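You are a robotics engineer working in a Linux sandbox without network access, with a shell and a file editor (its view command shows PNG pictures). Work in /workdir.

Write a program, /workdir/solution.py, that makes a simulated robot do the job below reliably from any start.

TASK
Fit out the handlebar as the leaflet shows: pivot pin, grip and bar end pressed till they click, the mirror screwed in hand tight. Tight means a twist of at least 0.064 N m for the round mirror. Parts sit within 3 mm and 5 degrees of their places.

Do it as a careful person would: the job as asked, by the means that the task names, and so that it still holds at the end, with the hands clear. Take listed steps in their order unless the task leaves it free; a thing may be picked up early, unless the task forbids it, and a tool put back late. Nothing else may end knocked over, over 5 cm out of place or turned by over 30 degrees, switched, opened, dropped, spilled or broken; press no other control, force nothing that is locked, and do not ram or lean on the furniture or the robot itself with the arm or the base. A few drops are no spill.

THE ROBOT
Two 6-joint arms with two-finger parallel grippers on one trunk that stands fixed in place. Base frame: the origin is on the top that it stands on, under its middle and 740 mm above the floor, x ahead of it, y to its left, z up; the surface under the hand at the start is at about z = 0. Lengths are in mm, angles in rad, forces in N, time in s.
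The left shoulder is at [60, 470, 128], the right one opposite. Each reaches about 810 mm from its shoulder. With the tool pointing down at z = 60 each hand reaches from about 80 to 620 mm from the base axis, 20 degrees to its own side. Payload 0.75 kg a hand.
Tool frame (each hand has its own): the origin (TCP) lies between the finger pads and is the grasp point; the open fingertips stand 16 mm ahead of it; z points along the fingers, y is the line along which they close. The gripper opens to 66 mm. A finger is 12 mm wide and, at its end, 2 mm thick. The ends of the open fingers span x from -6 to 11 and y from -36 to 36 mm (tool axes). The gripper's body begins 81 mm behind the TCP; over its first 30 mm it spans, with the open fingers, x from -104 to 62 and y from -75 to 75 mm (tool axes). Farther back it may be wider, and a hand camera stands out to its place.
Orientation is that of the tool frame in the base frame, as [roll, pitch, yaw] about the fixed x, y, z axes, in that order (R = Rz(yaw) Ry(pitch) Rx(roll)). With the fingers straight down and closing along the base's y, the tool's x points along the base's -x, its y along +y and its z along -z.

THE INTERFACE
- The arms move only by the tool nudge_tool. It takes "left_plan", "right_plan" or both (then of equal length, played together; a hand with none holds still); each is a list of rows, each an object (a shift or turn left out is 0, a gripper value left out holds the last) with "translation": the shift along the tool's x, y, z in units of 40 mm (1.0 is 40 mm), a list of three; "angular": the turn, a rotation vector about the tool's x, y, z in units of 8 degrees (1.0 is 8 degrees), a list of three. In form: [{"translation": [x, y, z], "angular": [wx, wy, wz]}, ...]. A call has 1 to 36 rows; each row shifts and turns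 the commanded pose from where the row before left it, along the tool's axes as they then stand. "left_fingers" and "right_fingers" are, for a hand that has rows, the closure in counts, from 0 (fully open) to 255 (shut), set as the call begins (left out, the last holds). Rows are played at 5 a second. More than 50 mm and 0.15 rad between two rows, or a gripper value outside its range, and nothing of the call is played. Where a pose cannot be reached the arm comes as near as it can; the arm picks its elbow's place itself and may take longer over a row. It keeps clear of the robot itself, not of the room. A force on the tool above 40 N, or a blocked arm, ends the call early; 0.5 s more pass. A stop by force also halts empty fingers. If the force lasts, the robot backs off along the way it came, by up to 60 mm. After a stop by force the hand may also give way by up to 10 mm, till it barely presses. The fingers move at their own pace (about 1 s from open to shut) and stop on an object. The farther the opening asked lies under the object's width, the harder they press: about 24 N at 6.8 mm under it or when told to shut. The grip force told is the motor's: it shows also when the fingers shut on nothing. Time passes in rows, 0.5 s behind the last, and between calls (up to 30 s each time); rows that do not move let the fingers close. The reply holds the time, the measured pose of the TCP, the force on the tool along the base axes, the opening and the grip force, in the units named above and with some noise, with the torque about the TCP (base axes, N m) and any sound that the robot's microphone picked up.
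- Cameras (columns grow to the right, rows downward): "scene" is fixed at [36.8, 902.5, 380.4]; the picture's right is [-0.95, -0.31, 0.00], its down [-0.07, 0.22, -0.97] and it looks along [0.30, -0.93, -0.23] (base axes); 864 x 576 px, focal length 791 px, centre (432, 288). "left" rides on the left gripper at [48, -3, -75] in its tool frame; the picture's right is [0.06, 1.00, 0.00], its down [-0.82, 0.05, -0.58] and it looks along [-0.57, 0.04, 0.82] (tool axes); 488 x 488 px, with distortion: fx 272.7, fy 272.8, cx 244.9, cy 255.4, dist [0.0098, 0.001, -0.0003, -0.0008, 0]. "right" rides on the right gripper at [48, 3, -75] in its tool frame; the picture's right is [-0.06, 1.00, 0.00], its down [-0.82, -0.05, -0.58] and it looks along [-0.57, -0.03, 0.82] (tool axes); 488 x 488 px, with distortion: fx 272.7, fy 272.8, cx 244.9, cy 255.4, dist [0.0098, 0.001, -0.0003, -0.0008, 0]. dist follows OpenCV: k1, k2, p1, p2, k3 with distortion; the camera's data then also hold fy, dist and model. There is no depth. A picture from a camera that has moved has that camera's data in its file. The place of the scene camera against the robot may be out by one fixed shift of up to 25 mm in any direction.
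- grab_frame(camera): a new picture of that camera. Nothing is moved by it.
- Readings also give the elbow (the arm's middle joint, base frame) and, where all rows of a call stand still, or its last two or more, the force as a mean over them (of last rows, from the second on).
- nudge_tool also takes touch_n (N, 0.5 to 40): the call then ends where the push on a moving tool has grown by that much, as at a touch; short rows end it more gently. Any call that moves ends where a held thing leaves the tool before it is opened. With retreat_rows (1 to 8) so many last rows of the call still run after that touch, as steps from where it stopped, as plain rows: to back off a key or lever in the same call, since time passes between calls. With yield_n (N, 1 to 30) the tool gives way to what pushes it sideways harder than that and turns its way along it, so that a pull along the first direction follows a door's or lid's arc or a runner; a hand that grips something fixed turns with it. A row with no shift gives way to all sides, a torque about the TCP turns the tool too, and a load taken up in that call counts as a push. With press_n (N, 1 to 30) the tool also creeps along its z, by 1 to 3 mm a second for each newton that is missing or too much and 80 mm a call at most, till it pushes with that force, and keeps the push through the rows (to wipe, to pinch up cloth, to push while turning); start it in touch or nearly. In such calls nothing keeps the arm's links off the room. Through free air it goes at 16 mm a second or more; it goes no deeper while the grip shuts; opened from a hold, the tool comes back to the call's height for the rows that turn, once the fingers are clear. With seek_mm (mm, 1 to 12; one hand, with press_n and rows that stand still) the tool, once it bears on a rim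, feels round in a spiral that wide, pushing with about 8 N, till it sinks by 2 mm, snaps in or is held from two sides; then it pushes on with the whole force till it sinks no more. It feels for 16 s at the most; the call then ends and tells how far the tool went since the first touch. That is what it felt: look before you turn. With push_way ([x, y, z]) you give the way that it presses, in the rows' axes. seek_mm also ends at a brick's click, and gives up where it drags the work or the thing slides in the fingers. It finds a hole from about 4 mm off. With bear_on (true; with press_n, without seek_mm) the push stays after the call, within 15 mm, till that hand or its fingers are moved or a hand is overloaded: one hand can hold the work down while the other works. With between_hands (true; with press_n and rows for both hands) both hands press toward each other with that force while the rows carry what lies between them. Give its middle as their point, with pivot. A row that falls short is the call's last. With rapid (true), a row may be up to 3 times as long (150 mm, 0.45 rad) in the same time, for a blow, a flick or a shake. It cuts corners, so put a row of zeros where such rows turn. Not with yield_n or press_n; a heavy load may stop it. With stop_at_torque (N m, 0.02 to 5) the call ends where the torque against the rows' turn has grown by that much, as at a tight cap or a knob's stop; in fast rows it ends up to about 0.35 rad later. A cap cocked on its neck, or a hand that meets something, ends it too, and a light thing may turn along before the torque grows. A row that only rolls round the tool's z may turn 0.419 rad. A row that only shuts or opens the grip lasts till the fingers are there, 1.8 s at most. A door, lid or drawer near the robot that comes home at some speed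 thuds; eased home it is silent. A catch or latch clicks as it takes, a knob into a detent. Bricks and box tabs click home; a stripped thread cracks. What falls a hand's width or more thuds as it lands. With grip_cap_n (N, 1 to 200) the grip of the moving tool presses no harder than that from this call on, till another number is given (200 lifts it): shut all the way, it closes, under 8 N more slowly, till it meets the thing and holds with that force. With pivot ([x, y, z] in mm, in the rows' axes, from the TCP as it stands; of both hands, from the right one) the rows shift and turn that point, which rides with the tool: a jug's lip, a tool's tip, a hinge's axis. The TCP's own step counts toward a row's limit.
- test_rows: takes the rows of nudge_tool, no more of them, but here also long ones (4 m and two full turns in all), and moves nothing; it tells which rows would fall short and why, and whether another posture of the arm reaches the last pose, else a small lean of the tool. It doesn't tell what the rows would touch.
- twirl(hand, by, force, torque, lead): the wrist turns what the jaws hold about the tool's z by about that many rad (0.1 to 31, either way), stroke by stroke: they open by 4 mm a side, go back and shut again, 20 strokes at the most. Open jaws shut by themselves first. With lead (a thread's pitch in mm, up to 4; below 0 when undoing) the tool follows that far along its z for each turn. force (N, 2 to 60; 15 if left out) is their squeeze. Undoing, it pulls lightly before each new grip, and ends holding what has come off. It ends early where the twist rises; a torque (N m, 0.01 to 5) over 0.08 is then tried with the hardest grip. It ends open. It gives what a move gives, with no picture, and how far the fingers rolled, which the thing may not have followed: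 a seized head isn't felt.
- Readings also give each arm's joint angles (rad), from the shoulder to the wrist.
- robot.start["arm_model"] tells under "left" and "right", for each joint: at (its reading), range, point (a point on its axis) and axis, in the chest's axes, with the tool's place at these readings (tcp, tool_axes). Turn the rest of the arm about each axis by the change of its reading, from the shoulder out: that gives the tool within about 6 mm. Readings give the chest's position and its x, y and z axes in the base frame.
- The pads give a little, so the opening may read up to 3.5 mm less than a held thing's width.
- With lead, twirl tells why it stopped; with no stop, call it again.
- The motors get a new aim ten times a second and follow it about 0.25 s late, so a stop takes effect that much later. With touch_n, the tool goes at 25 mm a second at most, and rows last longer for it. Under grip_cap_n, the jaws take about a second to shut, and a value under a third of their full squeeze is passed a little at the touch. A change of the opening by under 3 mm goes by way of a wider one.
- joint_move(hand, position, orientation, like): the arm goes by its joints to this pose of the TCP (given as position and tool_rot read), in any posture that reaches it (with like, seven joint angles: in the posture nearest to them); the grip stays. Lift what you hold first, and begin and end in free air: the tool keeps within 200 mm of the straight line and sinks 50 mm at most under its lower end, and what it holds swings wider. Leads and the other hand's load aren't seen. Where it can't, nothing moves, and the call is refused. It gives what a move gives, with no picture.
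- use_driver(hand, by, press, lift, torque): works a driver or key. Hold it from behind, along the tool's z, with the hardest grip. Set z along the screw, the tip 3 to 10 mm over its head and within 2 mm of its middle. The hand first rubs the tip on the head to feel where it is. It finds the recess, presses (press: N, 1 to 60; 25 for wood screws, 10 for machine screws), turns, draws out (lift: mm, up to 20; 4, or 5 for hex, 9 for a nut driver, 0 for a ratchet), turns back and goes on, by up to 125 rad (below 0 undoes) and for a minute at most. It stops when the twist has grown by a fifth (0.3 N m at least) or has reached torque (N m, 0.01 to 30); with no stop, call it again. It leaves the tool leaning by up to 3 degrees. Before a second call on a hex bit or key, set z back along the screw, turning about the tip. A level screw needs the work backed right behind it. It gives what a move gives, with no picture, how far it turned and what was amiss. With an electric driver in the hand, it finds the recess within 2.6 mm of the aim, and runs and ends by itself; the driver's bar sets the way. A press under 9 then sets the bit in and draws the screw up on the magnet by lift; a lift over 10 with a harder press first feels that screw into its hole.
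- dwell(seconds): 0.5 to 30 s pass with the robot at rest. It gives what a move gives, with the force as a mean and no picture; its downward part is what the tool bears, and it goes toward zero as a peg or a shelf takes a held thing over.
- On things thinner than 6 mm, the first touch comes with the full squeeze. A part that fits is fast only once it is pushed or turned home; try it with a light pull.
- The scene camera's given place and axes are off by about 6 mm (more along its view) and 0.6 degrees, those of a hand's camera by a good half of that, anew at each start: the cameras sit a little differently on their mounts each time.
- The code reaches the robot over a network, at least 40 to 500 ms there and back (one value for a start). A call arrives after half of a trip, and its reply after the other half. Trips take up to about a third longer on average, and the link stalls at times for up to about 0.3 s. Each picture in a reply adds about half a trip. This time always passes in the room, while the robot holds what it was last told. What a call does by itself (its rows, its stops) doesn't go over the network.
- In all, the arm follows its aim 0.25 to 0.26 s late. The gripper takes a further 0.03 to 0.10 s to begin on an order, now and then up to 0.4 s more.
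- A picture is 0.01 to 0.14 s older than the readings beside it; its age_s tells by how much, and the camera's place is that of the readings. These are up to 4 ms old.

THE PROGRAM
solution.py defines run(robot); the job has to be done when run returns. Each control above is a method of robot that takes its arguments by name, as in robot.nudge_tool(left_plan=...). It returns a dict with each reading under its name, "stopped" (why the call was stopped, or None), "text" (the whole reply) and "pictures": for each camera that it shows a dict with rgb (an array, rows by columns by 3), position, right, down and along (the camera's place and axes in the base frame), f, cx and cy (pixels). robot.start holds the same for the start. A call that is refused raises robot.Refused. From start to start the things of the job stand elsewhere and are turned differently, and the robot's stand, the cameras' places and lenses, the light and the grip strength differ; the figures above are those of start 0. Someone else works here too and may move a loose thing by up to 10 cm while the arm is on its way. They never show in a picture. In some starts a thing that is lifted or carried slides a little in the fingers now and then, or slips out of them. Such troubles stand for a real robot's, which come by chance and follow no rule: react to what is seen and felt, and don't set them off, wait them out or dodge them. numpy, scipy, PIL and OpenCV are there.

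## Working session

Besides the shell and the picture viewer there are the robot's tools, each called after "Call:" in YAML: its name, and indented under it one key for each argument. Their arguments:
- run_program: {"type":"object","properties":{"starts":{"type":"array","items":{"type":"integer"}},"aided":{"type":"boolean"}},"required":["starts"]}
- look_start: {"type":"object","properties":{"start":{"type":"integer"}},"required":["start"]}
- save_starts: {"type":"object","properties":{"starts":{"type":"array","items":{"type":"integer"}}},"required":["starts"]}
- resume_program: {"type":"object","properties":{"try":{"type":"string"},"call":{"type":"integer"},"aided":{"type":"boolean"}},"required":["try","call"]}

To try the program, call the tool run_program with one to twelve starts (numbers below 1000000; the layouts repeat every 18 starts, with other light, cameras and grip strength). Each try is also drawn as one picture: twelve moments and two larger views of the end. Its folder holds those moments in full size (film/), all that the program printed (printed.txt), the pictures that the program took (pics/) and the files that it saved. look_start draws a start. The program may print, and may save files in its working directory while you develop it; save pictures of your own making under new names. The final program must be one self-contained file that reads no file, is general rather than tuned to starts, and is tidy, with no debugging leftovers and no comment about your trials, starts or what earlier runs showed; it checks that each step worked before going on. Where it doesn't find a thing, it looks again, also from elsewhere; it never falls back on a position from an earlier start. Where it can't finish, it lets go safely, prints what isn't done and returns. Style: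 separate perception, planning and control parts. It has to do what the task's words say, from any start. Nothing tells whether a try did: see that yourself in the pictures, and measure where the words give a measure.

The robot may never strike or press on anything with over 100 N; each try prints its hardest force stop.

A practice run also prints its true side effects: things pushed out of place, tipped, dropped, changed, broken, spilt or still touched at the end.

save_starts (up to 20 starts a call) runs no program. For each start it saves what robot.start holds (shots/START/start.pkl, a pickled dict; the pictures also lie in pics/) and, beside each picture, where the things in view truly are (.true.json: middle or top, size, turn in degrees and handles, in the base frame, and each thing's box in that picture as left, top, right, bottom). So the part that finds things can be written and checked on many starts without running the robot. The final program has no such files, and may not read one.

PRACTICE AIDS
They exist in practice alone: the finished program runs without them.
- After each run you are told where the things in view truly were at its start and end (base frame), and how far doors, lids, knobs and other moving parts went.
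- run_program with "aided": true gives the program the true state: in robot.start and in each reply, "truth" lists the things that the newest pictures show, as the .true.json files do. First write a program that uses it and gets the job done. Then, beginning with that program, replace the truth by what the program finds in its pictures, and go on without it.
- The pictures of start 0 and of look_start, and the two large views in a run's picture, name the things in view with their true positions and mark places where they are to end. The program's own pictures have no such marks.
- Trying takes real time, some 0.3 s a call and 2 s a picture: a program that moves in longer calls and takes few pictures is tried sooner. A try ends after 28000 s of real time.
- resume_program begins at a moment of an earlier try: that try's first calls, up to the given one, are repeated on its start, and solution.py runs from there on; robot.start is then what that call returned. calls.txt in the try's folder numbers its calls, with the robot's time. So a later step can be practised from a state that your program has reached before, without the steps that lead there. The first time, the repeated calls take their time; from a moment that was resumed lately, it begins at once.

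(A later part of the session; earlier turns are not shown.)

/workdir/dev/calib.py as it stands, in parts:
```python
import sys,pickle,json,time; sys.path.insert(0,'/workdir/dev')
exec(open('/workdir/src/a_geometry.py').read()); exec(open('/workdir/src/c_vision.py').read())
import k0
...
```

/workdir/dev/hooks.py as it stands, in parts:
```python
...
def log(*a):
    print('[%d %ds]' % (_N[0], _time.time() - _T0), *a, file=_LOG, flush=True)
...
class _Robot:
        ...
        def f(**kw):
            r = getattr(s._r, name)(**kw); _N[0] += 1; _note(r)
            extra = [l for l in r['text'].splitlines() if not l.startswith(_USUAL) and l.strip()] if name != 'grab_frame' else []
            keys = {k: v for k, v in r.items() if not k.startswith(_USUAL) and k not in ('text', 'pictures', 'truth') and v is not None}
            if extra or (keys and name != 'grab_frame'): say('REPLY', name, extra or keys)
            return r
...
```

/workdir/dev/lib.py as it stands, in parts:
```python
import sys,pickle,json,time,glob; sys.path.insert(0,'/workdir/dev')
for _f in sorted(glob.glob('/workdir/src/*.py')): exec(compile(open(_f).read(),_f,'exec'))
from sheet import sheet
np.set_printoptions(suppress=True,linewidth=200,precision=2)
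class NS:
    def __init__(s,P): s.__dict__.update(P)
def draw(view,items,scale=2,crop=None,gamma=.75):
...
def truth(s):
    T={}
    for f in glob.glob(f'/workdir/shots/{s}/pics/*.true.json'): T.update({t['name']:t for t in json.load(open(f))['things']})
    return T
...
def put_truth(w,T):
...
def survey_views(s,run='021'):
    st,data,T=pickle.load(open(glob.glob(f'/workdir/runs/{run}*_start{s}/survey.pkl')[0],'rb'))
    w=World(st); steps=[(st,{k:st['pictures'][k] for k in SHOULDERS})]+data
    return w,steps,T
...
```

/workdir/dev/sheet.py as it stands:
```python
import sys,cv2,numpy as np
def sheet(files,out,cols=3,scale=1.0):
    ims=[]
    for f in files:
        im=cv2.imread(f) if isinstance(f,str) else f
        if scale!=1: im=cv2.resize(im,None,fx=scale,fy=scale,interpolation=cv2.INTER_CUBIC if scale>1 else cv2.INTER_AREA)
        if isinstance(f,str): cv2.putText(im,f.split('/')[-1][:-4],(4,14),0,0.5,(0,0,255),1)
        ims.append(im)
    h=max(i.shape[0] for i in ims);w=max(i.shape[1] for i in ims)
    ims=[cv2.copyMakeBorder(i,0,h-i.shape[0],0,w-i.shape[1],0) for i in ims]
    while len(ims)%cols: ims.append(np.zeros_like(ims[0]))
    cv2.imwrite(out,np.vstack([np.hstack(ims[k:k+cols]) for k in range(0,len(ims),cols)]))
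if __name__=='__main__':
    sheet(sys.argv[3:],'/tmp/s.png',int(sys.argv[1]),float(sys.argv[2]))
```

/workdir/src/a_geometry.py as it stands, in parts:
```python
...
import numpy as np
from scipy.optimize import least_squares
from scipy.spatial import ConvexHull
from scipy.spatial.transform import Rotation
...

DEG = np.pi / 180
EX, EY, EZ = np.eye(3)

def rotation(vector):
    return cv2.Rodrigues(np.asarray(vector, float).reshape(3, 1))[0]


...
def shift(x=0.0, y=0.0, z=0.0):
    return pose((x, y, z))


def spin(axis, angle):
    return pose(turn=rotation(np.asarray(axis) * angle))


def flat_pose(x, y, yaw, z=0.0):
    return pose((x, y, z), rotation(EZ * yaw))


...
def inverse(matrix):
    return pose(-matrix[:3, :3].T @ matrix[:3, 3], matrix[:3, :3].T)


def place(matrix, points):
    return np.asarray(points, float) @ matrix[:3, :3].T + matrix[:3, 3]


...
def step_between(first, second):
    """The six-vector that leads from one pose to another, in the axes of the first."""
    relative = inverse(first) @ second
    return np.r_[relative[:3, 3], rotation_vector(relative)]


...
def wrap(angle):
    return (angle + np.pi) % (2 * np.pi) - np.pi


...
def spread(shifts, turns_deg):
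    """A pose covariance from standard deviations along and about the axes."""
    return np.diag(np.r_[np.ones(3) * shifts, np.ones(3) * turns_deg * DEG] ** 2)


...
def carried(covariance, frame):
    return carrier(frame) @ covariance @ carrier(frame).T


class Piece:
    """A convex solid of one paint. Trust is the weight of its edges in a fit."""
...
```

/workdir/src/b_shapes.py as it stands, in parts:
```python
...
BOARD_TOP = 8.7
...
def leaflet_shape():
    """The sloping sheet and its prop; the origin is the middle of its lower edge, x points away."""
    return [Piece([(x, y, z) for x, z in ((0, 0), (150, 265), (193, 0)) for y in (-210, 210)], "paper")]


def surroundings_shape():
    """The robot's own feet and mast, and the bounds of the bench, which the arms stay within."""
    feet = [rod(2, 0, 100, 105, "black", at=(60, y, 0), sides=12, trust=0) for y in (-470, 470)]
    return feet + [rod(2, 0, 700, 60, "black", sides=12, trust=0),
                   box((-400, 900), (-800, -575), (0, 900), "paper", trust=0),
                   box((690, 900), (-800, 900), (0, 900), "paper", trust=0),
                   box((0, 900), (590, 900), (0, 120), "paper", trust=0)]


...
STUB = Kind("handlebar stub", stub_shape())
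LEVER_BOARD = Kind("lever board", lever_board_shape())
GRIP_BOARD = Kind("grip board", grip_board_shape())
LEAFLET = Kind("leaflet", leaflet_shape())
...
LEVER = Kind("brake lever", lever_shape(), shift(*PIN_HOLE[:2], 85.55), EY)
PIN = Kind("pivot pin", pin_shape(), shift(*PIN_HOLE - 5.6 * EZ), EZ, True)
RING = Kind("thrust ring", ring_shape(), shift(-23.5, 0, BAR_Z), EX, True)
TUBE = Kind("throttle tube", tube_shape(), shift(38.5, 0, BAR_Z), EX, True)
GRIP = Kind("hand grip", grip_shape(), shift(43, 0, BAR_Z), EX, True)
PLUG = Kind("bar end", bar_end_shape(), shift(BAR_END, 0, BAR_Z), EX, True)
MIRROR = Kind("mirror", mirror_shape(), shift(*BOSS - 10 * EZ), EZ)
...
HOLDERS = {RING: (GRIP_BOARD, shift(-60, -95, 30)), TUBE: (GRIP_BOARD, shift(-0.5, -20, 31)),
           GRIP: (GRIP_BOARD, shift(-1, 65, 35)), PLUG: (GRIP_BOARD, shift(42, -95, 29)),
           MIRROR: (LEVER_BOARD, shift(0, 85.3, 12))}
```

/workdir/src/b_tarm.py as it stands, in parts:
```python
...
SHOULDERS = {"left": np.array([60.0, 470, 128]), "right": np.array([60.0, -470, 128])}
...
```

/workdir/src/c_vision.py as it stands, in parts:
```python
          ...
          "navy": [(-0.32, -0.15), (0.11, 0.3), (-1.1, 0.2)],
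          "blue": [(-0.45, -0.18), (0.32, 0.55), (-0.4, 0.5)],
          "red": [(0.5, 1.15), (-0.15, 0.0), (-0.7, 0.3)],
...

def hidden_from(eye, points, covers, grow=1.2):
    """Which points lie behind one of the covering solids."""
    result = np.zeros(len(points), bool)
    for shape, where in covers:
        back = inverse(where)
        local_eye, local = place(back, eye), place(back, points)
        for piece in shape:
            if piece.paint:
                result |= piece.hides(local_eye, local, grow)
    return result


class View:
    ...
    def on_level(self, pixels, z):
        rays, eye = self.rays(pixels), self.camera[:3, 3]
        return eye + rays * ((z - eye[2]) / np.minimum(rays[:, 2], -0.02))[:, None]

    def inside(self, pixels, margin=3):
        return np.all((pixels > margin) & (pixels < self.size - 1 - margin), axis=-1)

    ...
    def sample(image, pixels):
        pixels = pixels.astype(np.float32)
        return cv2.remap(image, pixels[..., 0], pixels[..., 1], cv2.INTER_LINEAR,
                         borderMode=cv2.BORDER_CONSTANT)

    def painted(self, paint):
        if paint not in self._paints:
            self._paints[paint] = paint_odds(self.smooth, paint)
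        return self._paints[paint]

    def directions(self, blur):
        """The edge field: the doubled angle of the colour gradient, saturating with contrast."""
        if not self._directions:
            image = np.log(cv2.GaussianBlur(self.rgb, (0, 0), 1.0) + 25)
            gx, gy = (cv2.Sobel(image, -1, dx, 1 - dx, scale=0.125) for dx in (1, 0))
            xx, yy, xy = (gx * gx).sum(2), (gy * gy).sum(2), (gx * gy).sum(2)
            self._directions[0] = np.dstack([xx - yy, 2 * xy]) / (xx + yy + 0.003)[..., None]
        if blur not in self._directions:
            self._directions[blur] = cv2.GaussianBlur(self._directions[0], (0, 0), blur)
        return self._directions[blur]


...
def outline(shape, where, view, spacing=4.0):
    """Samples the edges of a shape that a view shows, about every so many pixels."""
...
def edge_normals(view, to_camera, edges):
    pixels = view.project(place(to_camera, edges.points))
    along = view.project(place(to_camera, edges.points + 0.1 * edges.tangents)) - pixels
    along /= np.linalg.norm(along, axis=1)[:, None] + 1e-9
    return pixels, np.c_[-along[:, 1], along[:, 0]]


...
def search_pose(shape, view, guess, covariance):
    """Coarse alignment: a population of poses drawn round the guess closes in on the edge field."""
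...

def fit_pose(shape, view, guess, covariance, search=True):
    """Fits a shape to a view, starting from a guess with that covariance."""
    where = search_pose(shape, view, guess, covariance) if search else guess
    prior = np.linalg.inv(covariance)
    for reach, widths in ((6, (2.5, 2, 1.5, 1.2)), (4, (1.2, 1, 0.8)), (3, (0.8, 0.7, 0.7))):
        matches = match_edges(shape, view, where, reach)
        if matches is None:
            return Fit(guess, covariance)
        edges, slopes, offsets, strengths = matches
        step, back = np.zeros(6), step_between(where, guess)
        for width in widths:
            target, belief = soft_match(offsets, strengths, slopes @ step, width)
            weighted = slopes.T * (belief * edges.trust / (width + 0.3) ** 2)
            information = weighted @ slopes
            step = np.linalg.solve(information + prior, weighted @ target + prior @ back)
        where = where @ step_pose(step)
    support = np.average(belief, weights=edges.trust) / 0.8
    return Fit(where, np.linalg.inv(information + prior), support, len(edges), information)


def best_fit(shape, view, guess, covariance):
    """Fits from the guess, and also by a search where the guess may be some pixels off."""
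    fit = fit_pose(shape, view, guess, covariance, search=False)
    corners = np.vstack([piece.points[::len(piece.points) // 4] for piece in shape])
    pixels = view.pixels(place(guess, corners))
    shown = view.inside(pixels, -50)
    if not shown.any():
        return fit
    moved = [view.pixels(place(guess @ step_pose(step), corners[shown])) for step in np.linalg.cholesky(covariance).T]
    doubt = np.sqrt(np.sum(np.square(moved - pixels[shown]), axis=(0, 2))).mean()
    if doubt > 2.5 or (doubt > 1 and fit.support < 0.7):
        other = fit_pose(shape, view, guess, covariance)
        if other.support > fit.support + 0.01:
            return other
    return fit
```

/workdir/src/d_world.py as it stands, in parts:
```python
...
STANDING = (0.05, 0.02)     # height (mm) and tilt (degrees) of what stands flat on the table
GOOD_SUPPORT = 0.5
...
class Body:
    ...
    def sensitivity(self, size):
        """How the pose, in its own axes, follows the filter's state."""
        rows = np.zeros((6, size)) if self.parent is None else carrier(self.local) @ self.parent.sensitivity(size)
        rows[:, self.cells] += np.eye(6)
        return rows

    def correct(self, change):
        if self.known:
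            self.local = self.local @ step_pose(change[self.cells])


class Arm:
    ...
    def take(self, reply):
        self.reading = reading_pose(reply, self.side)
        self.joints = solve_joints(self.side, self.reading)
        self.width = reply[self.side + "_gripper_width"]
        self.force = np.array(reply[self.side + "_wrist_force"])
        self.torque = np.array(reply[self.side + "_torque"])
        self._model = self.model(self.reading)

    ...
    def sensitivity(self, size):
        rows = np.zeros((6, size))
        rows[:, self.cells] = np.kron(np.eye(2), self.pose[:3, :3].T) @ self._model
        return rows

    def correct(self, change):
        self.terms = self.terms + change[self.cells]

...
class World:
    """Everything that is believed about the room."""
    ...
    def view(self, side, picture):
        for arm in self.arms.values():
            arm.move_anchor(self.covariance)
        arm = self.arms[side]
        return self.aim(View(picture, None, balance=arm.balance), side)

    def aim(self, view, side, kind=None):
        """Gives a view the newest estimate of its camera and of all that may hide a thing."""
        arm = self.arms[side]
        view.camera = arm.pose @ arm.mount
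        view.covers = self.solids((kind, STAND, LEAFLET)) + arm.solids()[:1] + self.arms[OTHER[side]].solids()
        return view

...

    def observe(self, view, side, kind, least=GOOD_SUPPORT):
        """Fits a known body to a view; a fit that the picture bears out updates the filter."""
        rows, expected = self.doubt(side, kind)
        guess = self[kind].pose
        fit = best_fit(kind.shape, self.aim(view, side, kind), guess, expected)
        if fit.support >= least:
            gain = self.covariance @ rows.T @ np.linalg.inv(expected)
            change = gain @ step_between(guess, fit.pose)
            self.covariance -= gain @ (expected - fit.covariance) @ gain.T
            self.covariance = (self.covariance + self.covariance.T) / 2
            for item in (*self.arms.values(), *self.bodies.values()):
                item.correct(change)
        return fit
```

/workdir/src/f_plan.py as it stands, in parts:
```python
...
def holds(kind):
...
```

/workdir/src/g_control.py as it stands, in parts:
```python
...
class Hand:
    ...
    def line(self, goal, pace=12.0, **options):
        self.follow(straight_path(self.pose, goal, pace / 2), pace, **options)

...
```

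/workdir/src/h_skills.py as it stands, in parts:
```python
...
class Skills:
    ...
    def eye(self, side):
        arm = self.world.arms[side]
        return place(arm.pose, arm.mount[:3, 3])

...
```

View /tmp/s.png

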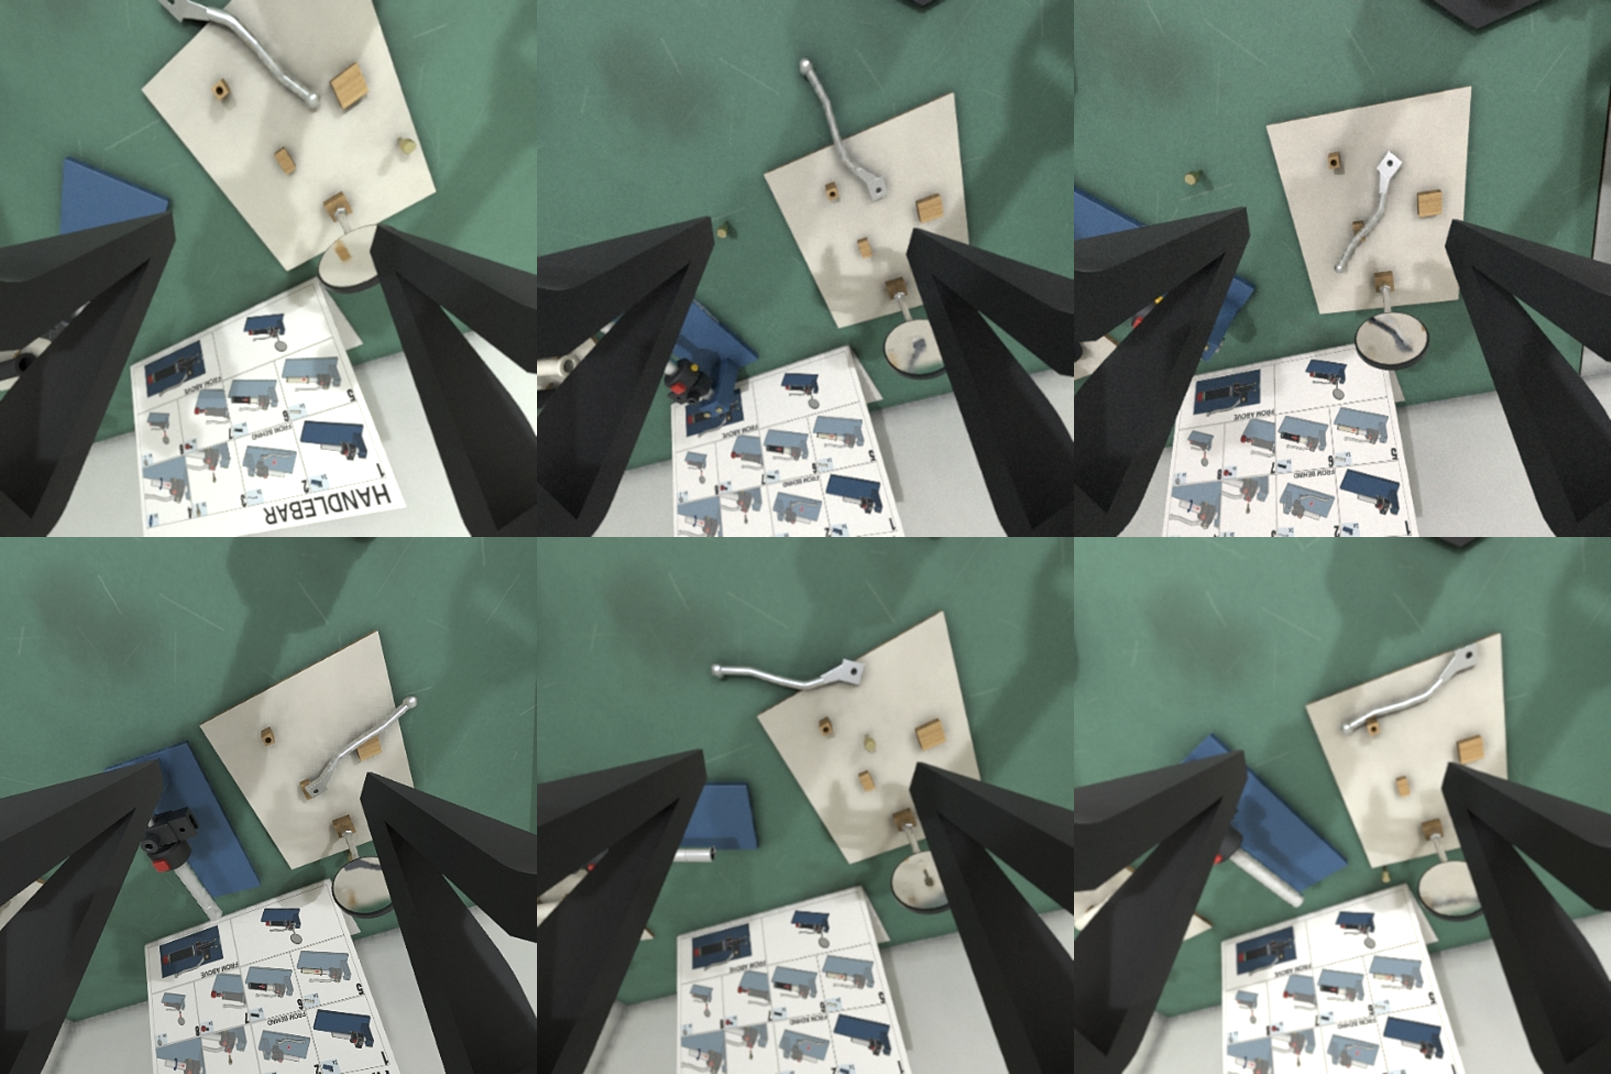

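```bash
cd /workdir; python - <<'EOF'
p='src/c_vision.py'; s=open(p).read()
s=s.replace('''def hidden_from(eye''','''def edge_field(image, floor):
    """The doubled angle of the gradient of an image with channels, saturating with contrast."""
    gx, gy = (np.atleast_3d(cv2.Sobel(image, -1, dx, 1 - dx, scale=0.125)) for dx in (1, 0))
    xx, yy, xy = (gx * gx).sum(2), (gy * gy).sum(2), (gx * gy).sum(2)
    return np.dstack([xx - yy, 2 * xy]) / (xx + yy + floor)[..., None]


def hidden_from(eye''')
a=s.index('        """The edge field: the doubled'); b=s.index('        if blur not in self._directions')
s=s[:a]+'''        if not self._directions:
            self._directions[0] = edge_field(np.log(cv2.GaussianBlur(self.rgb, (0, 0), 1.0) + 25), 0.003)
'''+s[b:]
s=s.replace('''def fit_pose(shape, view, guess, covariance, search=True):
    """Fits a shape to a view, starting from a guess with that covariance."""
    where = search_pose(shape, view, guess, covariance) if search else guess
    prior''','''def fit_pose(shape, view, guess, covariance, start=None):
    """Fits a shape to a view, given a guess with that covariance; with no start, one is searched for."""
    where = search_pose(shape, view, guess, covariance) if start is None else start
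    prior''')
s=s.replace("fit = fit_pose(shape, view, guess, covariance, search=False)","fit = fit_pose(shape, view, guess, covariance, guess)")
s=s.replace('"blue": [(-0.45, -0.18), (0.32, 0.55), (-0.4, 0.5)]','"blue": [(-0.5, -0.12), (0.24, 0.6), (-1.0, 0.5)]')
open(p,'w').write(s)
p='src/d_world.py'; s=open(p).read()
a=s.index('    def observe(self')
s=s[:a]+'''    def observe(self, view, side, kind, start=None):
        """Fits a known body to a view; a fit that the picture bears out updates the filter."""
        rows, expected = self.doubt(side, kind)
        given = kind.shape, self.aim(view, side, kind), self[kind].pose, expected
        fit = best_fit(*given) if start is None else fit_pose(*given, start)
        if fit.support >= GOOD_SUPPORT:
            gain = self.covariance @ rows.T @ np.linalg.inv(expected)
            change = gain @ step_between(self[kind].pose, fit.pose)
            self.covariance -= gain @ (expected - fit.covariance) @ gain.T
            self.covariance = (self.covariance + self.covariance.T) / 2
            for item in (*self.arms.values(), *self.bodies.values()):
                item.correct(change)
        return fit


'''
open(p,'w').write(s)
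EOF
cat > src/e_detect.py <<'EOF'
# ======================================================================================
# Perception: finding things whose place is not known
# ======================================================================================

BENCH = np.array([[0.0, -600], [720, 600]])


@dataclass(eq=False)
class Rest:
    """A way in which a thing may lie: its pose over a spot on the table, and how loosely that holds."""
    pose: np.ndarray
    level: float                # the height at which most of its outline lies
    height_doubt: float = STANDING[0]
    tilt_doubt: float = STANDING[1]
    turns: bool = True          # whether a turn about the vertical shows

    def covariance(self, across, yaw_deg):
        doubts = spread([across, across, self.height_doubt], [self.tilt_doubt, self.tilt_doubt, yaw_deg])
        return carried(doubts, self.pose)


def lying(height, turn=np.eye(4), centre=(0, 0, 0), height_doubt=6.0, tilt_doubt=5.0):
    return Rest(shift(z=height) @ turn @ shift(*-np.array(centre)), height, height_doubt, tilt_doubt)


def upright(height, level, turn=np.eye(4)):
    return Rest(shift(z=height + BOARD_TOP / 2) @ turn, level + BOARD_TOP / 2, BOARD_TOP / 2, 0.5, turns=False)


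RESTS = {STUB: [Rest(np.eye(4), 14)], LEVER_BOARD: [Rest(np.eye(4), BOARD_TOP)],
         GRIP_BOARD: [Rest(np.eye(4), BOARD_TOP)], LEAFLET: [Rest(np.eye(4), 5)],
         LEVER: [lying(15, spin(EX, flip), (73, 14, 0), 8, 9) for flip in (0, np.pi)],
         PIN: [upright(16.5, 29), lying(9, spin(EY, 84 * DEG)), upright(16.5, 8, spin(EX, np.pi))],
         RING: [upright(2.5, 4, spin(EY, -np.pi / 2)), lying(26)],
         TUBE: [lying(23), upright(59.5, 5, spin(EY, -np.pi / 2))],
         GRIP: [lying(27), upright(59, 5, spin(EY, -np.pi / 2))],
         PLUG: [lying(22), upright(28, 18, spin(EY, np.pi / 2))],
         MIRROR: [lying(11, spin(EX, side * np.pi / 2), (0, 0, 90)) for side in (-1, 1)]}


@functools.lru_cache(maxsize=None)
def appearance(kind):
    """A thing's shape with the parts that belong on it."""
    return kind.shape + [Piece(place(where, piece.points), piece.paint, piece.trust, piece.crease.any())
                         for part, (board, where) in HOLDERS.items() if board is kind for piece in part.shape]


@functools.lru_cache(maxsize=None)
def slices(kind, rest):
    """The outline from above and the paint of each piece that lies near a rest's level, lowest first."""
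    found = []
    for piece in appearance(kind):
        points = place(rest.pose, piece.points)
        low, high = points[:, 2].min(), points[:, 2].max()
        if kind is LEAFLET:
            found.append((0, np.array([[0, -210], [40, -210], [40, 210], [0, 210]]), piece.paint))
        elif piece.paint and (low < rest.level + 12 and high < rest.level + 60 or not rest.turns and low < rest.level):
            found.append((high, points[ConvexHull(points[:, :2]).vertices, :2], piece.paint))
    return [entry[1:] for entry in sorted(found, key=lambda entry: entry[0])]


def template(outlines, yaw, scale, half):
    """Kernels that answer to a top view: one for each paint, and two for its outline."""
    paints = sorted({paint for _, paint in outlines})
    labels = np.zeros((2 * half + 1,) * 2, np.uint8)
    for corners, paint in outlines:
        pixels = corners @ rotation(EZ * yaw)[:2, :2].T / scale + half
        cv2.fillConvexPoly(labels, np.round(pixels * 16).astype(np.int32), paints.index(paint) + 1, shift=4)
    kernels, disc = {}, cv2.getStructuringElement(cv2.MORPH_ELLIPSE, (9, 9))
    for index, paint in enumerate(paints):
        mask = (labels == index + 1).astype(np.float32)
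        inner, halo = mask - cv2.erode(mask, disc), cv2.dilate(mask, disc) - mask
        kernels[paint] = inner - halo * inner.sum() / max(halo.sum(), 1)
    total = sum(np.maximum(kernel, 0).sum() for kernel in kernels.values())
    edges = edge_field(cv2.GaussianBlur((labels > 0).astype(np.float32), (0, 0), 0.6), 0.02)
    edges /= np.linalg.norm(edges, axis=2).sum()
    return {paint: kernel / total for paint, kernel in kernels.items()} | {0: edges[..., 0], 1: edges[..., 1]}


def level_maps(view, level, scale, paints):
    """The picture laid out on a level: its corner there, the odds of each paint, and the edge field."""
    frame = view.on_level(np.array(list(itertools.product((0, 0.5, 1), repeat=2))) * view.size, level)[:, :2]
    near = view.camera[:2, 3] + np.array([[-1.4], [1.4]]) * view.camera[2, 3]
    low, high = np.max([frame.min(0), near[0], BENCH[0]], 0), np.min([frame.max(0), near[1], BENCH[1]], 0)
    x, y = np.meshgrid(*(np.arange(a, max(a, b) + 9 * scale, scale) for a, b in zip(low, high)))
    points = np.dstack([x, y, np.full(x.shape, level)])
    pixels, coarse = view.pixels(points), points[1::3, 1::3] + EZ * max(BOARD_TOP + 2 - level, 0)
    hidden = view.hidden(coarse.reshape(-1, 3)).reshape(coarse.shape[:2]).astype(np.float32)
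    shown = (view.inside(pixels) * (cv2.resize(hidden, x.shape[::-1]) < 0.3)).astype(np.float32)
    maps = {paint: (view.sample(view.painted(paint), pixels) - 0.5) * shown for paint in paints}
    edges = edge_field(np.log(view.sample(view.smooth, pixels) + 25), 0.003) * cv2.erode(shown, None)[..., None]
    edges = cv2.GaussianBlur(edges, (0, 0), 1.2)
    return low, maps | {0: edges[..., 0], 1: edges[..., 1]}


def proposals(view, kind, rest, count=4):
    """The best spots (score, flat pose) for a thing that lies in a certain way."""
    outlines = slices(kind, rest)
    radius = max(np.linalg.norm(corners, axis=1).max() for corners, _ in outlines)
    scale = np.clip(radius / 45, 1.2, 4)
    corner, maps = level_maps(view, rest.level, scale, {paint for _, paint in outlines})
    yaws = np.linspace(0, 2 * np.pi, int(1.6 * radius / scale) if rest.turns else 1, endpoint=False)
    scores = np.array([sum(cv2.filter2D(maps[key], -1, kernel, borderType=cv2.BORDER_CONSTANT)
                           for key, kernel in template(outlines, yaw, scale, int(radius / scale) + 6).items())
                       for yaw in yaws])
    found = []
    for _ in range(count):
        turn, row, column = np.unravel_index(scores.argmax(), scores.shape)
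        found.append((scores.max(), flat_pose(*corner + scale * np.array([column, row]), yaws[turn])))
        alike = np.abs(wrap(yaws - yaws[turn])) < 35 * DEG
        scores[alike, max(row - 15, 0):row + 16, max(column - 15, 0):column + 16] = -1
    return found


def likeness(shape, view, where):
    """How far a shape's paints show just inside its outline; each paint counts by the root of its share."""
    edges = outline(shape, where, view)
    if len(edges) < 8:
        return 0.0
    pixels, normals = edge_normals(view, inverse(view.camera) @ where, edges)
    middles = view.pixels(place(where, [piece.centre for piece in shape]))[edges.piece]
    inner = pixels + 2 * normals * np.sign(np.sum((middles - pixels) * normals, axis=1))[:, None]
    paints = np.array([piece.paint or "" for piece in shape])[edges.piece]
    odds = [view.sample(view.painted(paint), inner[paints == paint][None])[0] for paint in set(paints) - {""}]
    return np.average([values.mean() for values in odds], weights=[len(values) ** 0.5 for values in odds])


@dataclass
class Sighting:
    merit: float
    rest: Rest
    spot: np.ndarray
    pose: np.ndarray


def sightings(world, view, side, kind, rests):
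    """The places in a view where a thing may be, the most likely first. The world's belief stays as it is."""
    found, arm = [], world.arms[side]
    world.aim(view, side, kind)
    view.covers += [(LEAFLET.shape, world[LEAFLET].pose)] * (kind is not LEAFLET and world[LEAFLET].known)
    rows = arm.sensitivity(len(world.covariance))
    for rest in rests:
        spots = proposals(view, kind, rest)
        for score, spot in spots:
            if score < max(0.3, 0.75 * spots[0][0]):
                break
            guess = spot @ rest.pose
            doubt = carried(rows @ world.covariance @ rows.T, inverse(arm.pose) @ guess) + rest.covariance(50, 30)
            pinned = np.linalg.inv(carried(spread([3.5, 3.5, 50], [45, 45, 3]), rest.pose))
            fit = fit_pose(appearance(kind), view, guess, np.linalg.inv(np.linalg.inv(doubt) + pinned))
            like = likeness(appearance(kind), view, fit.pose)
            found.append(Sighting(fit.support * like ** 0.5 * min(score, 1) ** 0.5, rest, spot, fit.pose))
            found[-1].detail = (score, fit.support, like, fit.count)
    return sorted(found, key=lambda sighting: -sighting.merit)


def adopt(world, view, side, kind, sighting):
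    """Starts the estimate of a thing at a sighting."""
    world.put(kind, sighting.spot @ sighting.rest.pose, sighting.rest.covariance(50, 20 if sighting.rest.turns else 1))
    world.observe(view, side, kind, sighting.pose)


EOF
cat > dev/det0.py <<'EOF'
import sys; sys.path.insert(0,'/workdir/dev')
from lib import *
def true_pose(kind,T):
    w=World.__new__(World); got={}
    class W:
        def put(s,k,p,c,par=None): got[k]=p
        def __getitem__(s,k): return NS(dict(known=k in got,pose=got.get(k)))
    put_truth(W(),T); return got.get(kind)
if __name__=='__main__':
  for s in map(int,sys.argv[2:]):
    w,steps,T=survey_views(s); T={**truth(s),**T}
    kind=globals()[sys.argv[1]]; tp=true_pose(kind,T); line=[]; t0=time.time()
    for k,(r,p) in enumerate(steps):
        for a in w.arms.values(): a.take(r)
        for side in SHOULDERS:
            v=w.view(side,p[side]); f=sightings(w,v,side,kind,RESTS[kind][:1])
            for g in f[:2]:
                e=step_between(tp,g.pose); ok=np.linalg.norm(e[:2])<50 and abs(e[5])<.3
                if ok or g.merit>.3: line.append('%d%s%s%.2f(%.2f %.2f %.2f)'%(k,side[0],' ' if ok else ' X',g.merit,*g.detail[:3]))
    print(s,'%.0fs'%(time.time()-t0),' | '.join(line))
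EOF
(python dev/det0.py STUB 0 1 2 3 5 > /tmp/o1 &  python dev/det0.py LEVER_BOARD 0 1 2 4 5 > /tmp/o2; wait); cat /tmp/o1 /tmp/o2
```

```text
0 54s 0l 0.59(0.54 0.86 0.88) | 0l X0.43(0.49 0.75 0.65) | 0r X0.44(0.77 0.67 0.56) | 1l 0.46(0.78 0.59 0.76) | 1l X0.39(0.76 0.61 0.55) | 1r X0.43(0.70 0.68 0.56) | 2l 0.79(1.17 0.88 0.81) | 2l X0.35(0.99 0.51 0.47) | 2r X0.42(0.83 0.68 0.47) | 2r X0.38(0.85 0.57 0.52) | 3l 0.68(0.72 0.88 0.83) | 3r X0.49(0.47 0.87 0.67) | 3r X0.38(0.47 0.69 0.66) | 4l 0.50(0.59 0.75 0.76) | 4l X0.36(0.56 0.65 0.55) | 4r X0.46(0.45 0.83 0.68) | 4r X0.44(0.44 0.82 0.63)
1 58s 0l 0.51(0.42 0.97 0.66) | 0l X0.32(0.40 0.82 0.39) | 0r X0.43(0.73 0.68 0.55) | 1l 0.64(0.55 0.91 0.91) | 1l X0.40(0.54 0.71 0.58) | 1r X0.42(0.64 0.69 0.57) | 2l 0.76(0.97 0.85 0.81) | 2r X0.36(0.88 0.58 0.43) | 2r X0.32(0.89 0.50 0.48) | 3l 0.56(0.55 0.84 0.82) | 3l X0.39(0.50 0.70 0.63) | 3r X0.45(0.52 0.80 0.61)
2 52s 0l 0.61(0.68 0.83 0.80) | 0l X0.32(0.56 0.58 0.56) | 0r X0.35(0.96 0.51 0.49) | 0r X0.34(0.95 0.54 0.43) | 1l 0.67(0.87 0.81 0.80) | 1r X0.34(0.88 0.52 0.49) | 2l 0.75(1.10 0.83 0.83) | 2l X0.43(0.94 0.58 0.57) | 2r X0.48(1.01 0.68 0.51) | 2r X0.44(1.02 0.60 0.55) | 3l 0.70(0.65 0.93 0.87) | 3l X0.30(0.56 0.59 0.46) | 3r 0.46(0.64 0.73 0.62) | 3r X0.36(0.50 0.68 0.56) | 4l 0.66(0.82 0.82 0.79) | 4l X0.38(0.69 0.61 0.57)
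4 55s 0l 0.62(0.70 0.84 0.77) | 0l X0.30(0.60 0.55 0.51) | 1l 0.62(0.81 0.80 0.74) | 1l X0.34(0.70 0.61 0.46) | 1r X0.36(0.67 0.62 0.52) | 2l 0.78(1.26 0.86 0.82) | 2l X0.42(1.13 0.58 0.52) | 2r X0.47(0.81 0.73 0.53) | 2r X0.38(0.81 0.60 0.51) | 3l 0.59(0.60 0.84 0.82) | 3r X0.44(0.61 0.74 0.57) | 4l 0.56(0.71 0.75 0.78) | 4l X0.35(0.67 0.60 0.52)
5 53s 0l 0.54(0.57 0.88 0.67) | 0r X0.35(0.80 0.53 0.55) | 0r X0.32(0.81 0.53 0.45) | 1l 0.70(0.88 0.84 0.79) | 1r X0.34(0.84 0.52 0.52) | 2l 0.76(1.13 0.86 0.79) | 2l X0.42(0.99 0.56 0.58) | 2r X0.41(1.07 0.56 0.54) | 2r X0.34(1.07 0.50 0.44) | 3l 0.74(0.73 0.91 0.89) | 4l 0.65(0.78 0.84 0.79) | 4r X0.40(0.73 0.63 0.55)Traceback (most recent call last):
  File "/workdir/dev/det0.py", line 16, in <module>
    v=w.view(side,p[side]); f=sightings(w,v,side,kind,RESTS[kind][:1])
                              ~~~~~~~~~^^^^^^^^^^^^^^^^^^^^^^^^^^^^^^^
  File "/workdir/src/e_detect.py", line 151, in sightings
    like = likeness(appearance(kind), view, fit.pose)
  File "/workdir/src/e_detect.py", line 124, in likeness
    odds = [view.sample(view.painted(paint), inner[paints == paint][None])[0] for paint in set(paints) - {""}]
                        ~~~~~~~~~~~~^^^^^^^
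  File "/workdir/src/c_vision.py", line 114, in painted
    self._paints[paint] = paint_odds(self.smooth, paint)
                          ~~~~~~~~~~^^^^^^^^^^^^^^^^^^^^
  File "/workdir/src/c_vision.py", line 30, in paint_odds
    for value, limits, slack in zip(values, PAINTS[paint], PAINT_SLACK))
                                            ~~~~~~^^^^^^^
KeyError: np.str_('yellow')
```

```bash
cd /workdir; python - <<'EOF'
p='src/c_vision.py'; s=open(p).read()
s=s.replace('''          "mint":''','''          "yellow": [(0.0, 0.25), (-1.5, -0.6), (-0.3, 0.6)],
          "mint":''')
open(p,'w').write(s)
EOF
python -m cProfile -s tottime dev/det0.py STUB 0 2>&1 | head -24 | cut -c1-420; python -c "
import cv2; print(cv2.getNumThreads())"; nproc
```

```text
0 37s 0r 0.38(0.37 0.73 0.71) | 0r X0.32(0.37 0.67 0.59) | 1l 0.60(0.48 0.90 0.93) | 1l X0.47(0.48 0.86 0.61) | 1r X0.43(0.60 0.74 0.57) | 1r 0.43(0.60 0.73 0.58) | 2l 0.54(0.38 0.90 0.94) | 2r 0.39(0.47 0.66 0.76) | 3l 0.81(1.30 0.90 0.81) | 3r 0.72(1.25 0.78 0.84) | 4l 0.74(0.70 0.92 0.92) | 4r 0.65(0.73 0.86 0.78)
         1436312 function calls (1419851 primitive calls) in 38.495 seconds

   Ordered by: internal time

   ncalls  tottime  percall  cumtime  percall filename:lineno(function)
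     2160   30.771    0.014   30.771    0.014 {filter2D}
    35009    0.963    0.000    0.963    0.000 {method 'reduce' of 'numpy.ufunc' objects}
      210    0.821    0.004    2.414    0.011 c_vision.py:213(field_scores)
     1284    0.821    0.001    0.956    0.001 c_vision.py:77(project)
     4398    0.294    0.000    0.585    0.000 a_geometry.py:134(hides)
      148    0.210    0.001    1.321    0.009 c_vision.py:142(outline)
      984    0.201    0.000    0.201    0.000 {remap}
     1580    0.198    0.000   31.179    0.020 {built-in method builtins.sum}
      630    0.196    0.000    0.196    0.000 c_vision.py:219(<genexpr>)
      786    0.172    0.000    0.172    0.000 {GaussianBlur}
      720    0.160    0.000    0.951    0.001 e_detect.py:62(template)
      741    0.158    0.000    0.516    0.001 c_vision.py:45(edge_field)
    33056    0.133    0.000    0.133    0.000 {built-in method numpy.array}
       50    0.122    0.002    0.689    0.014 c_vision.py:26(paint_odds)
     3044    0.121    0.000    0.175    0.000 _index_tricks_impl.py:344(__getitem__)
     7384    0.119    0.000    0.119    0.000 _methods.py:98(_clip)
      200    0.107    0.001    0.107    0.001 c_vision.py:28(<genexpr>)
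    10589    0.098    0.000    0.365    0.000 _linalg.py:2623(norm)
2
2
```

```bash
cd /workdir; python - <<'EOF'
p='src/e_detect.py'; s=open(p).read()
a=s.index('    scores = np.array([sum(cv2.filter2D'); b=s.index('    found = []\n    for _ in range(count)')
s=s[:a]+'''    half, (rows, columns) = int(radius / scale) + 6, maps[0].shape
    size = [fft.next_fast_len(max(length + half, 2 * half + 1), True) for length in (rows, columns)]
    spectra = {key: fft.rfft2(image, size) for key, image in maps.items()}
    scores = np.array([fft.irfft2(sum(spectra[key] * fft.rfft2(kernel[::-1, ::-1], size)
                                      for key, kernel in template(outlines, yaw, scale, half).items()), size)
                       for yaw in yaws])[:, half:half + rows, half:half + columns]
'''+s[b:]
open(p,'w').write(s)
p='src/a_geometry.py'; s=open(p).read()
s=s.replace("from scipy.optimize import least_squares\n","from scipy import fft\n")
s=s.replace("DEG = np.pi / 180\n","DEG = np.pi / 180\n",1)
open(p,'w').write(s)
p='dev/lib.py'; s=open(p).read()
s=s.replace("from sheet import sheet","from sheet import sheet\nfrom scipy.optimize import least_squares\ncv2.setNumThreads(1)")
open(p,'w').write(s)
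EOF
export OMP_NUM_THREADS=1 OPENBLAS_NUM_THREADS=1; (python dev/det0.py STUB 1 2 3 5 7 > /tmp/o1; python dev/det0.py LEAFLET 0 1 2 5 8 >> /tmp/o1 )&  (python dev/det0.py GRIP_BOARD 0 2 5 > /tmp/o2;  python dev/det0.py LEVER 0 1 2 3 4 5 6 7 8 >> /tmp/o2); wait; cat /tmp/o1 /tmp/o2 | sed 's/([^)]*)//g'
```

```text
1 8s 0l 0.65 | 0r 0.39 | 0r X0.37 | 1r X0.44 | 1r 0.35 | 2l 0.57 | 2l X0.36 | 2r 0.52 | 2r X0.34 | 3l 0.65 | 3r 0.56 | 4l 0.35 | 4l X0.32 | 4r 0.55 | 4r X0.36
2 10s 0r 0.43 | 1r 0.43 | 1r X0.32 | 2r 0.50 | 3l 0.70 | 3r 0.54 | 4l 0.53 | 4l X0.44 | 4r 0.55 | 4r 0.22
3 10s 0l 0.74 | 0r X0.31 | 0r X0.31 | 1l 0.46 | 1l X0.41 | 1r X0.41 | 1r X0.34 | 2l 0.48 | 2r 0.55 | 3l 0.67 | 3l X0.37 | 3r 0.61 | 4l 0.50 | 4l X0.39 | 4r 0.49
5 10s 0l 0.83 | 0r X0.41 | 1l 0.61 | 1l X0.51 | 2l 0.69 | 3l 0.61 | 3l X0.30 | 3r 0.67 | 4l 0.80
7 10s 0l 0.85 | 1l 0.50 | 1l X0.35 | 2l 0.76 | 3l 0.56 | 3r 0.67 | 3r 0.24 | 4l 0.64 | 4r 0.53
0 9s 0l X0.39 | 1l X0.70 | 1l X0.66 | 2l 0.65 | 2l X0.42 | 2r 0.62 | 2r X0.52 | 3l 0.74 | 3r 0.74 | 3r X0.54 | 4l X0.34 | 4r X0.40
1 8s 0l X0.40 | 0l X0.37 | 1r X0.47 | 1r X0.35 | 2l 0.63 | 2l X0.50 | 3l 0.73 | 3l X0.38 | 3r 0.69 | 3r X0.35 | 4l 0.60 | 4r X0.39
2 10s 0l X0.62 | 0l X0.48 | 0r X0.37 | 0r X0.32 | 2l 0.53 | 2l X0.41 | 2r X0.34 | 3r X0.61 | 4l 0.63 | 4l X0.39 | 4r X0.49
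5 9s 0l 0.64 | 0l X0.52 | 0r X0.33 | 2l 0.68 | 2l X0.38 | 2r X0.70 | 2r 0.61 | 3l X0.49 | 3r X0.69 | 3r X0.38 | 4l 0.69 | 4l X0.30 | 4r X0.48
8 9s 0l X0.65 | 0l X0.51 | 0r X0.32 | 0r X0.30 | 1r X0.32 | 1r X0.30 | 2l 0.75 | 2l X0.46 | 2r 0.69 | 2r X0.32 | 3l 0.48 | 3r X0.53 | 3r X0.40 | 4l 0.58 | 4l X0.35 | 4r X0.31
0 14s 0r 0.73 | 1r 0.70 | 2r 0.79 | 3r 0.57 | 4r 0.56 | 4r X0.34
2 14s 0r 0.79 | 1r 0.79 | 2l X0.31 | 2r 0.82 | 2r X0.35 | 3r 0.61 | 4r 0.66
5 16s 0r 0.73 | 1r 0.76 | 2l X0.32 | 2r 0.77 | 2r X0.31 | 3r 0.60 | 4r 0.71 | 4r X0.32
0 24s 2l 0.70 | 2r X0.56 | 2r X0.52 | 3l 0.83 | 3r X0.50 | 3r X0.47 | 4l X0.38 | 4r X0.58 | 4r X0.52
1 18s 0l X0.58 | 0l X0.45 | 0r X0.46 | 0r X0.31 | 1l X0.47 | 1l X0.42 | 1r X0.41 | 2l X0.79 | 2l X0.44 | 2r X0.68 | 2r X0.56 | 3l X0.59 | 3l X0.40 | 3r X0.54 | 3r X0.51 | 4l X0.32 | 4l X0.32 | 4r X0.40 | 4r X0.37
2 14s 0r X0.41 | 0r X0.40 | 1l X0.44 | 1l X0.32 | 1r X0.65 | 1r X0.35 | 2l 0.67 | 2l X0.47 | 2r X0.68 | 2r X0.53 | 3l X0.45 | 3l X0.44 | 3r X0.31 | 4l X0.36 | 4l X0.31 | 4r X0.53 | 4r X0.50
3 15s 0l X0.50 | 0l X0.46 | 0r X0.32 | 0r X0.32 | 1l X0.51 | 1l X0.51 | 1r X0.30 | 2l 0.60 | 2r X0.74 | 2r X0.56 | 3l 0.67 | 3r X0.48 | 3r X0.44 | 4l X0.42 | 4l X0.36 | 4r X0.61 | 4r X0.49
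4 11s 0l 0.41 | 0l X0.41 | 0r X0.36 | 0r X0.35 | 1l X0.55 | 2l X0.64 | 2l X0.64 | 2r X0.69 | 2r X0.56 | 3l X0.62 | 3l X0.54 | 3r X0.45 | 3r X0.33 | 4l X0.44 | 4l X0.36 | 4r X0.57 | 4r X0.52
5 12s 0l X0.40 | 0l X0.31 | 0r X0.65 | 0r X0.57 | 1l 0.66 | 2l X0.66 | 2l X0.52 | 2r X0.65 | 2r X0.61 | 3l X0.65 | 3l X0.57 | 3r X0.41 | 3r X0.33 | 4l X0.43 | 4l X0.40 | 4r X0.54 | 4r X0.48
6 12s 0l X0.51 | 0l X0.50 | 0r X0.58 | 0r X0.36 | 1l X0.39 | 1l X0.30 | 1r X0.65 | 1r X0.39 | 2l 0.65 | 2r X0.69 | 2r X0.66 | 3l X0.51 | 3l X0.48 | 3r 0.65 | 3r X0.52 | 4l X0.43 | 4l X0.36 | 4r X0.61 | 4r X0.54
7 11s 0l X0.36 | 0l X0.32 | 0r X0.40 | 0r X0.34 | 1l X0.35 | 1r X0.36 | 2l X0.63 | 2l X0.42 | 2r X0.66 | 2r X0.58 | 3l X0.59 | 3l X0.51 | 3r X0.45 | 4l X0.38 | 4l X0.32 | 4r X0.64 | 4r X0.54
8 12s 0r X0.44 | 0r X0.41 | 1r X0.62 | 1r X0.37 | 2l 0.81 | 2r X0.63 | 2r X0.59 | 3l X0.77 | 3l X0.68 | 3r X0.39 | 3r X0.38 | 4l X0.44 | 4l X0.44 | 4r X0.54 | 4r X0.43
```

```bash
cd /workdir; python - <<'EOF'
p='src/b_shapes.py'; s=open(p).read()
a=s.index('    return [Piece([(x, y, z) for x, z in ((0, 0), (150, 265)'); b=s.index('def surroundings_shape')
s=s[:a]+'''    sheet = [(x, y, z) for x, z in ((0, 0), (134, 265), (135, 264), (1, 0)) for y in (-210, 210)]
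    prop = [(x, y, z) for x, z in ((4, 0), (134, 258), (193, 0)) for y in (-208, 208)]
    return [Piece(sheet, "paper", creases=False), Piece(prop, None, trust=0)]


'''+s[b:]
open(p,'w').write(s)
EOF
cat > /tmp/a.py <<'EOF'
import sys; sys.path.insert(0,'/workdir/dev')
from det0 import *
ims=[]
for s in (0,2,5):
    w,steps,T=survey_views(s); T={**truth(s),**T}; put_truth(w,T)
    for k in (1,2,3,4):
        r,p=steps[k]
        for a in w.arms.values(): a.take(r)
        for side in SHOULDERS:
            v=w.view(side,p[side])
            for kind in (STUB,LEVER_BOARD,GRIP_BOARD): w.observe(v,side,kind)
            if k in (2,3) and side=='left':
                w.aim(v,side,LEAFLET); ims.append(draw(v,[(LEAFLET.shape,w[LEAFLET].pose)],1))
sheet(ims,'/tmp/s.png',3)
EOF
python /tmp/a.py
```

```text
(no output)
```

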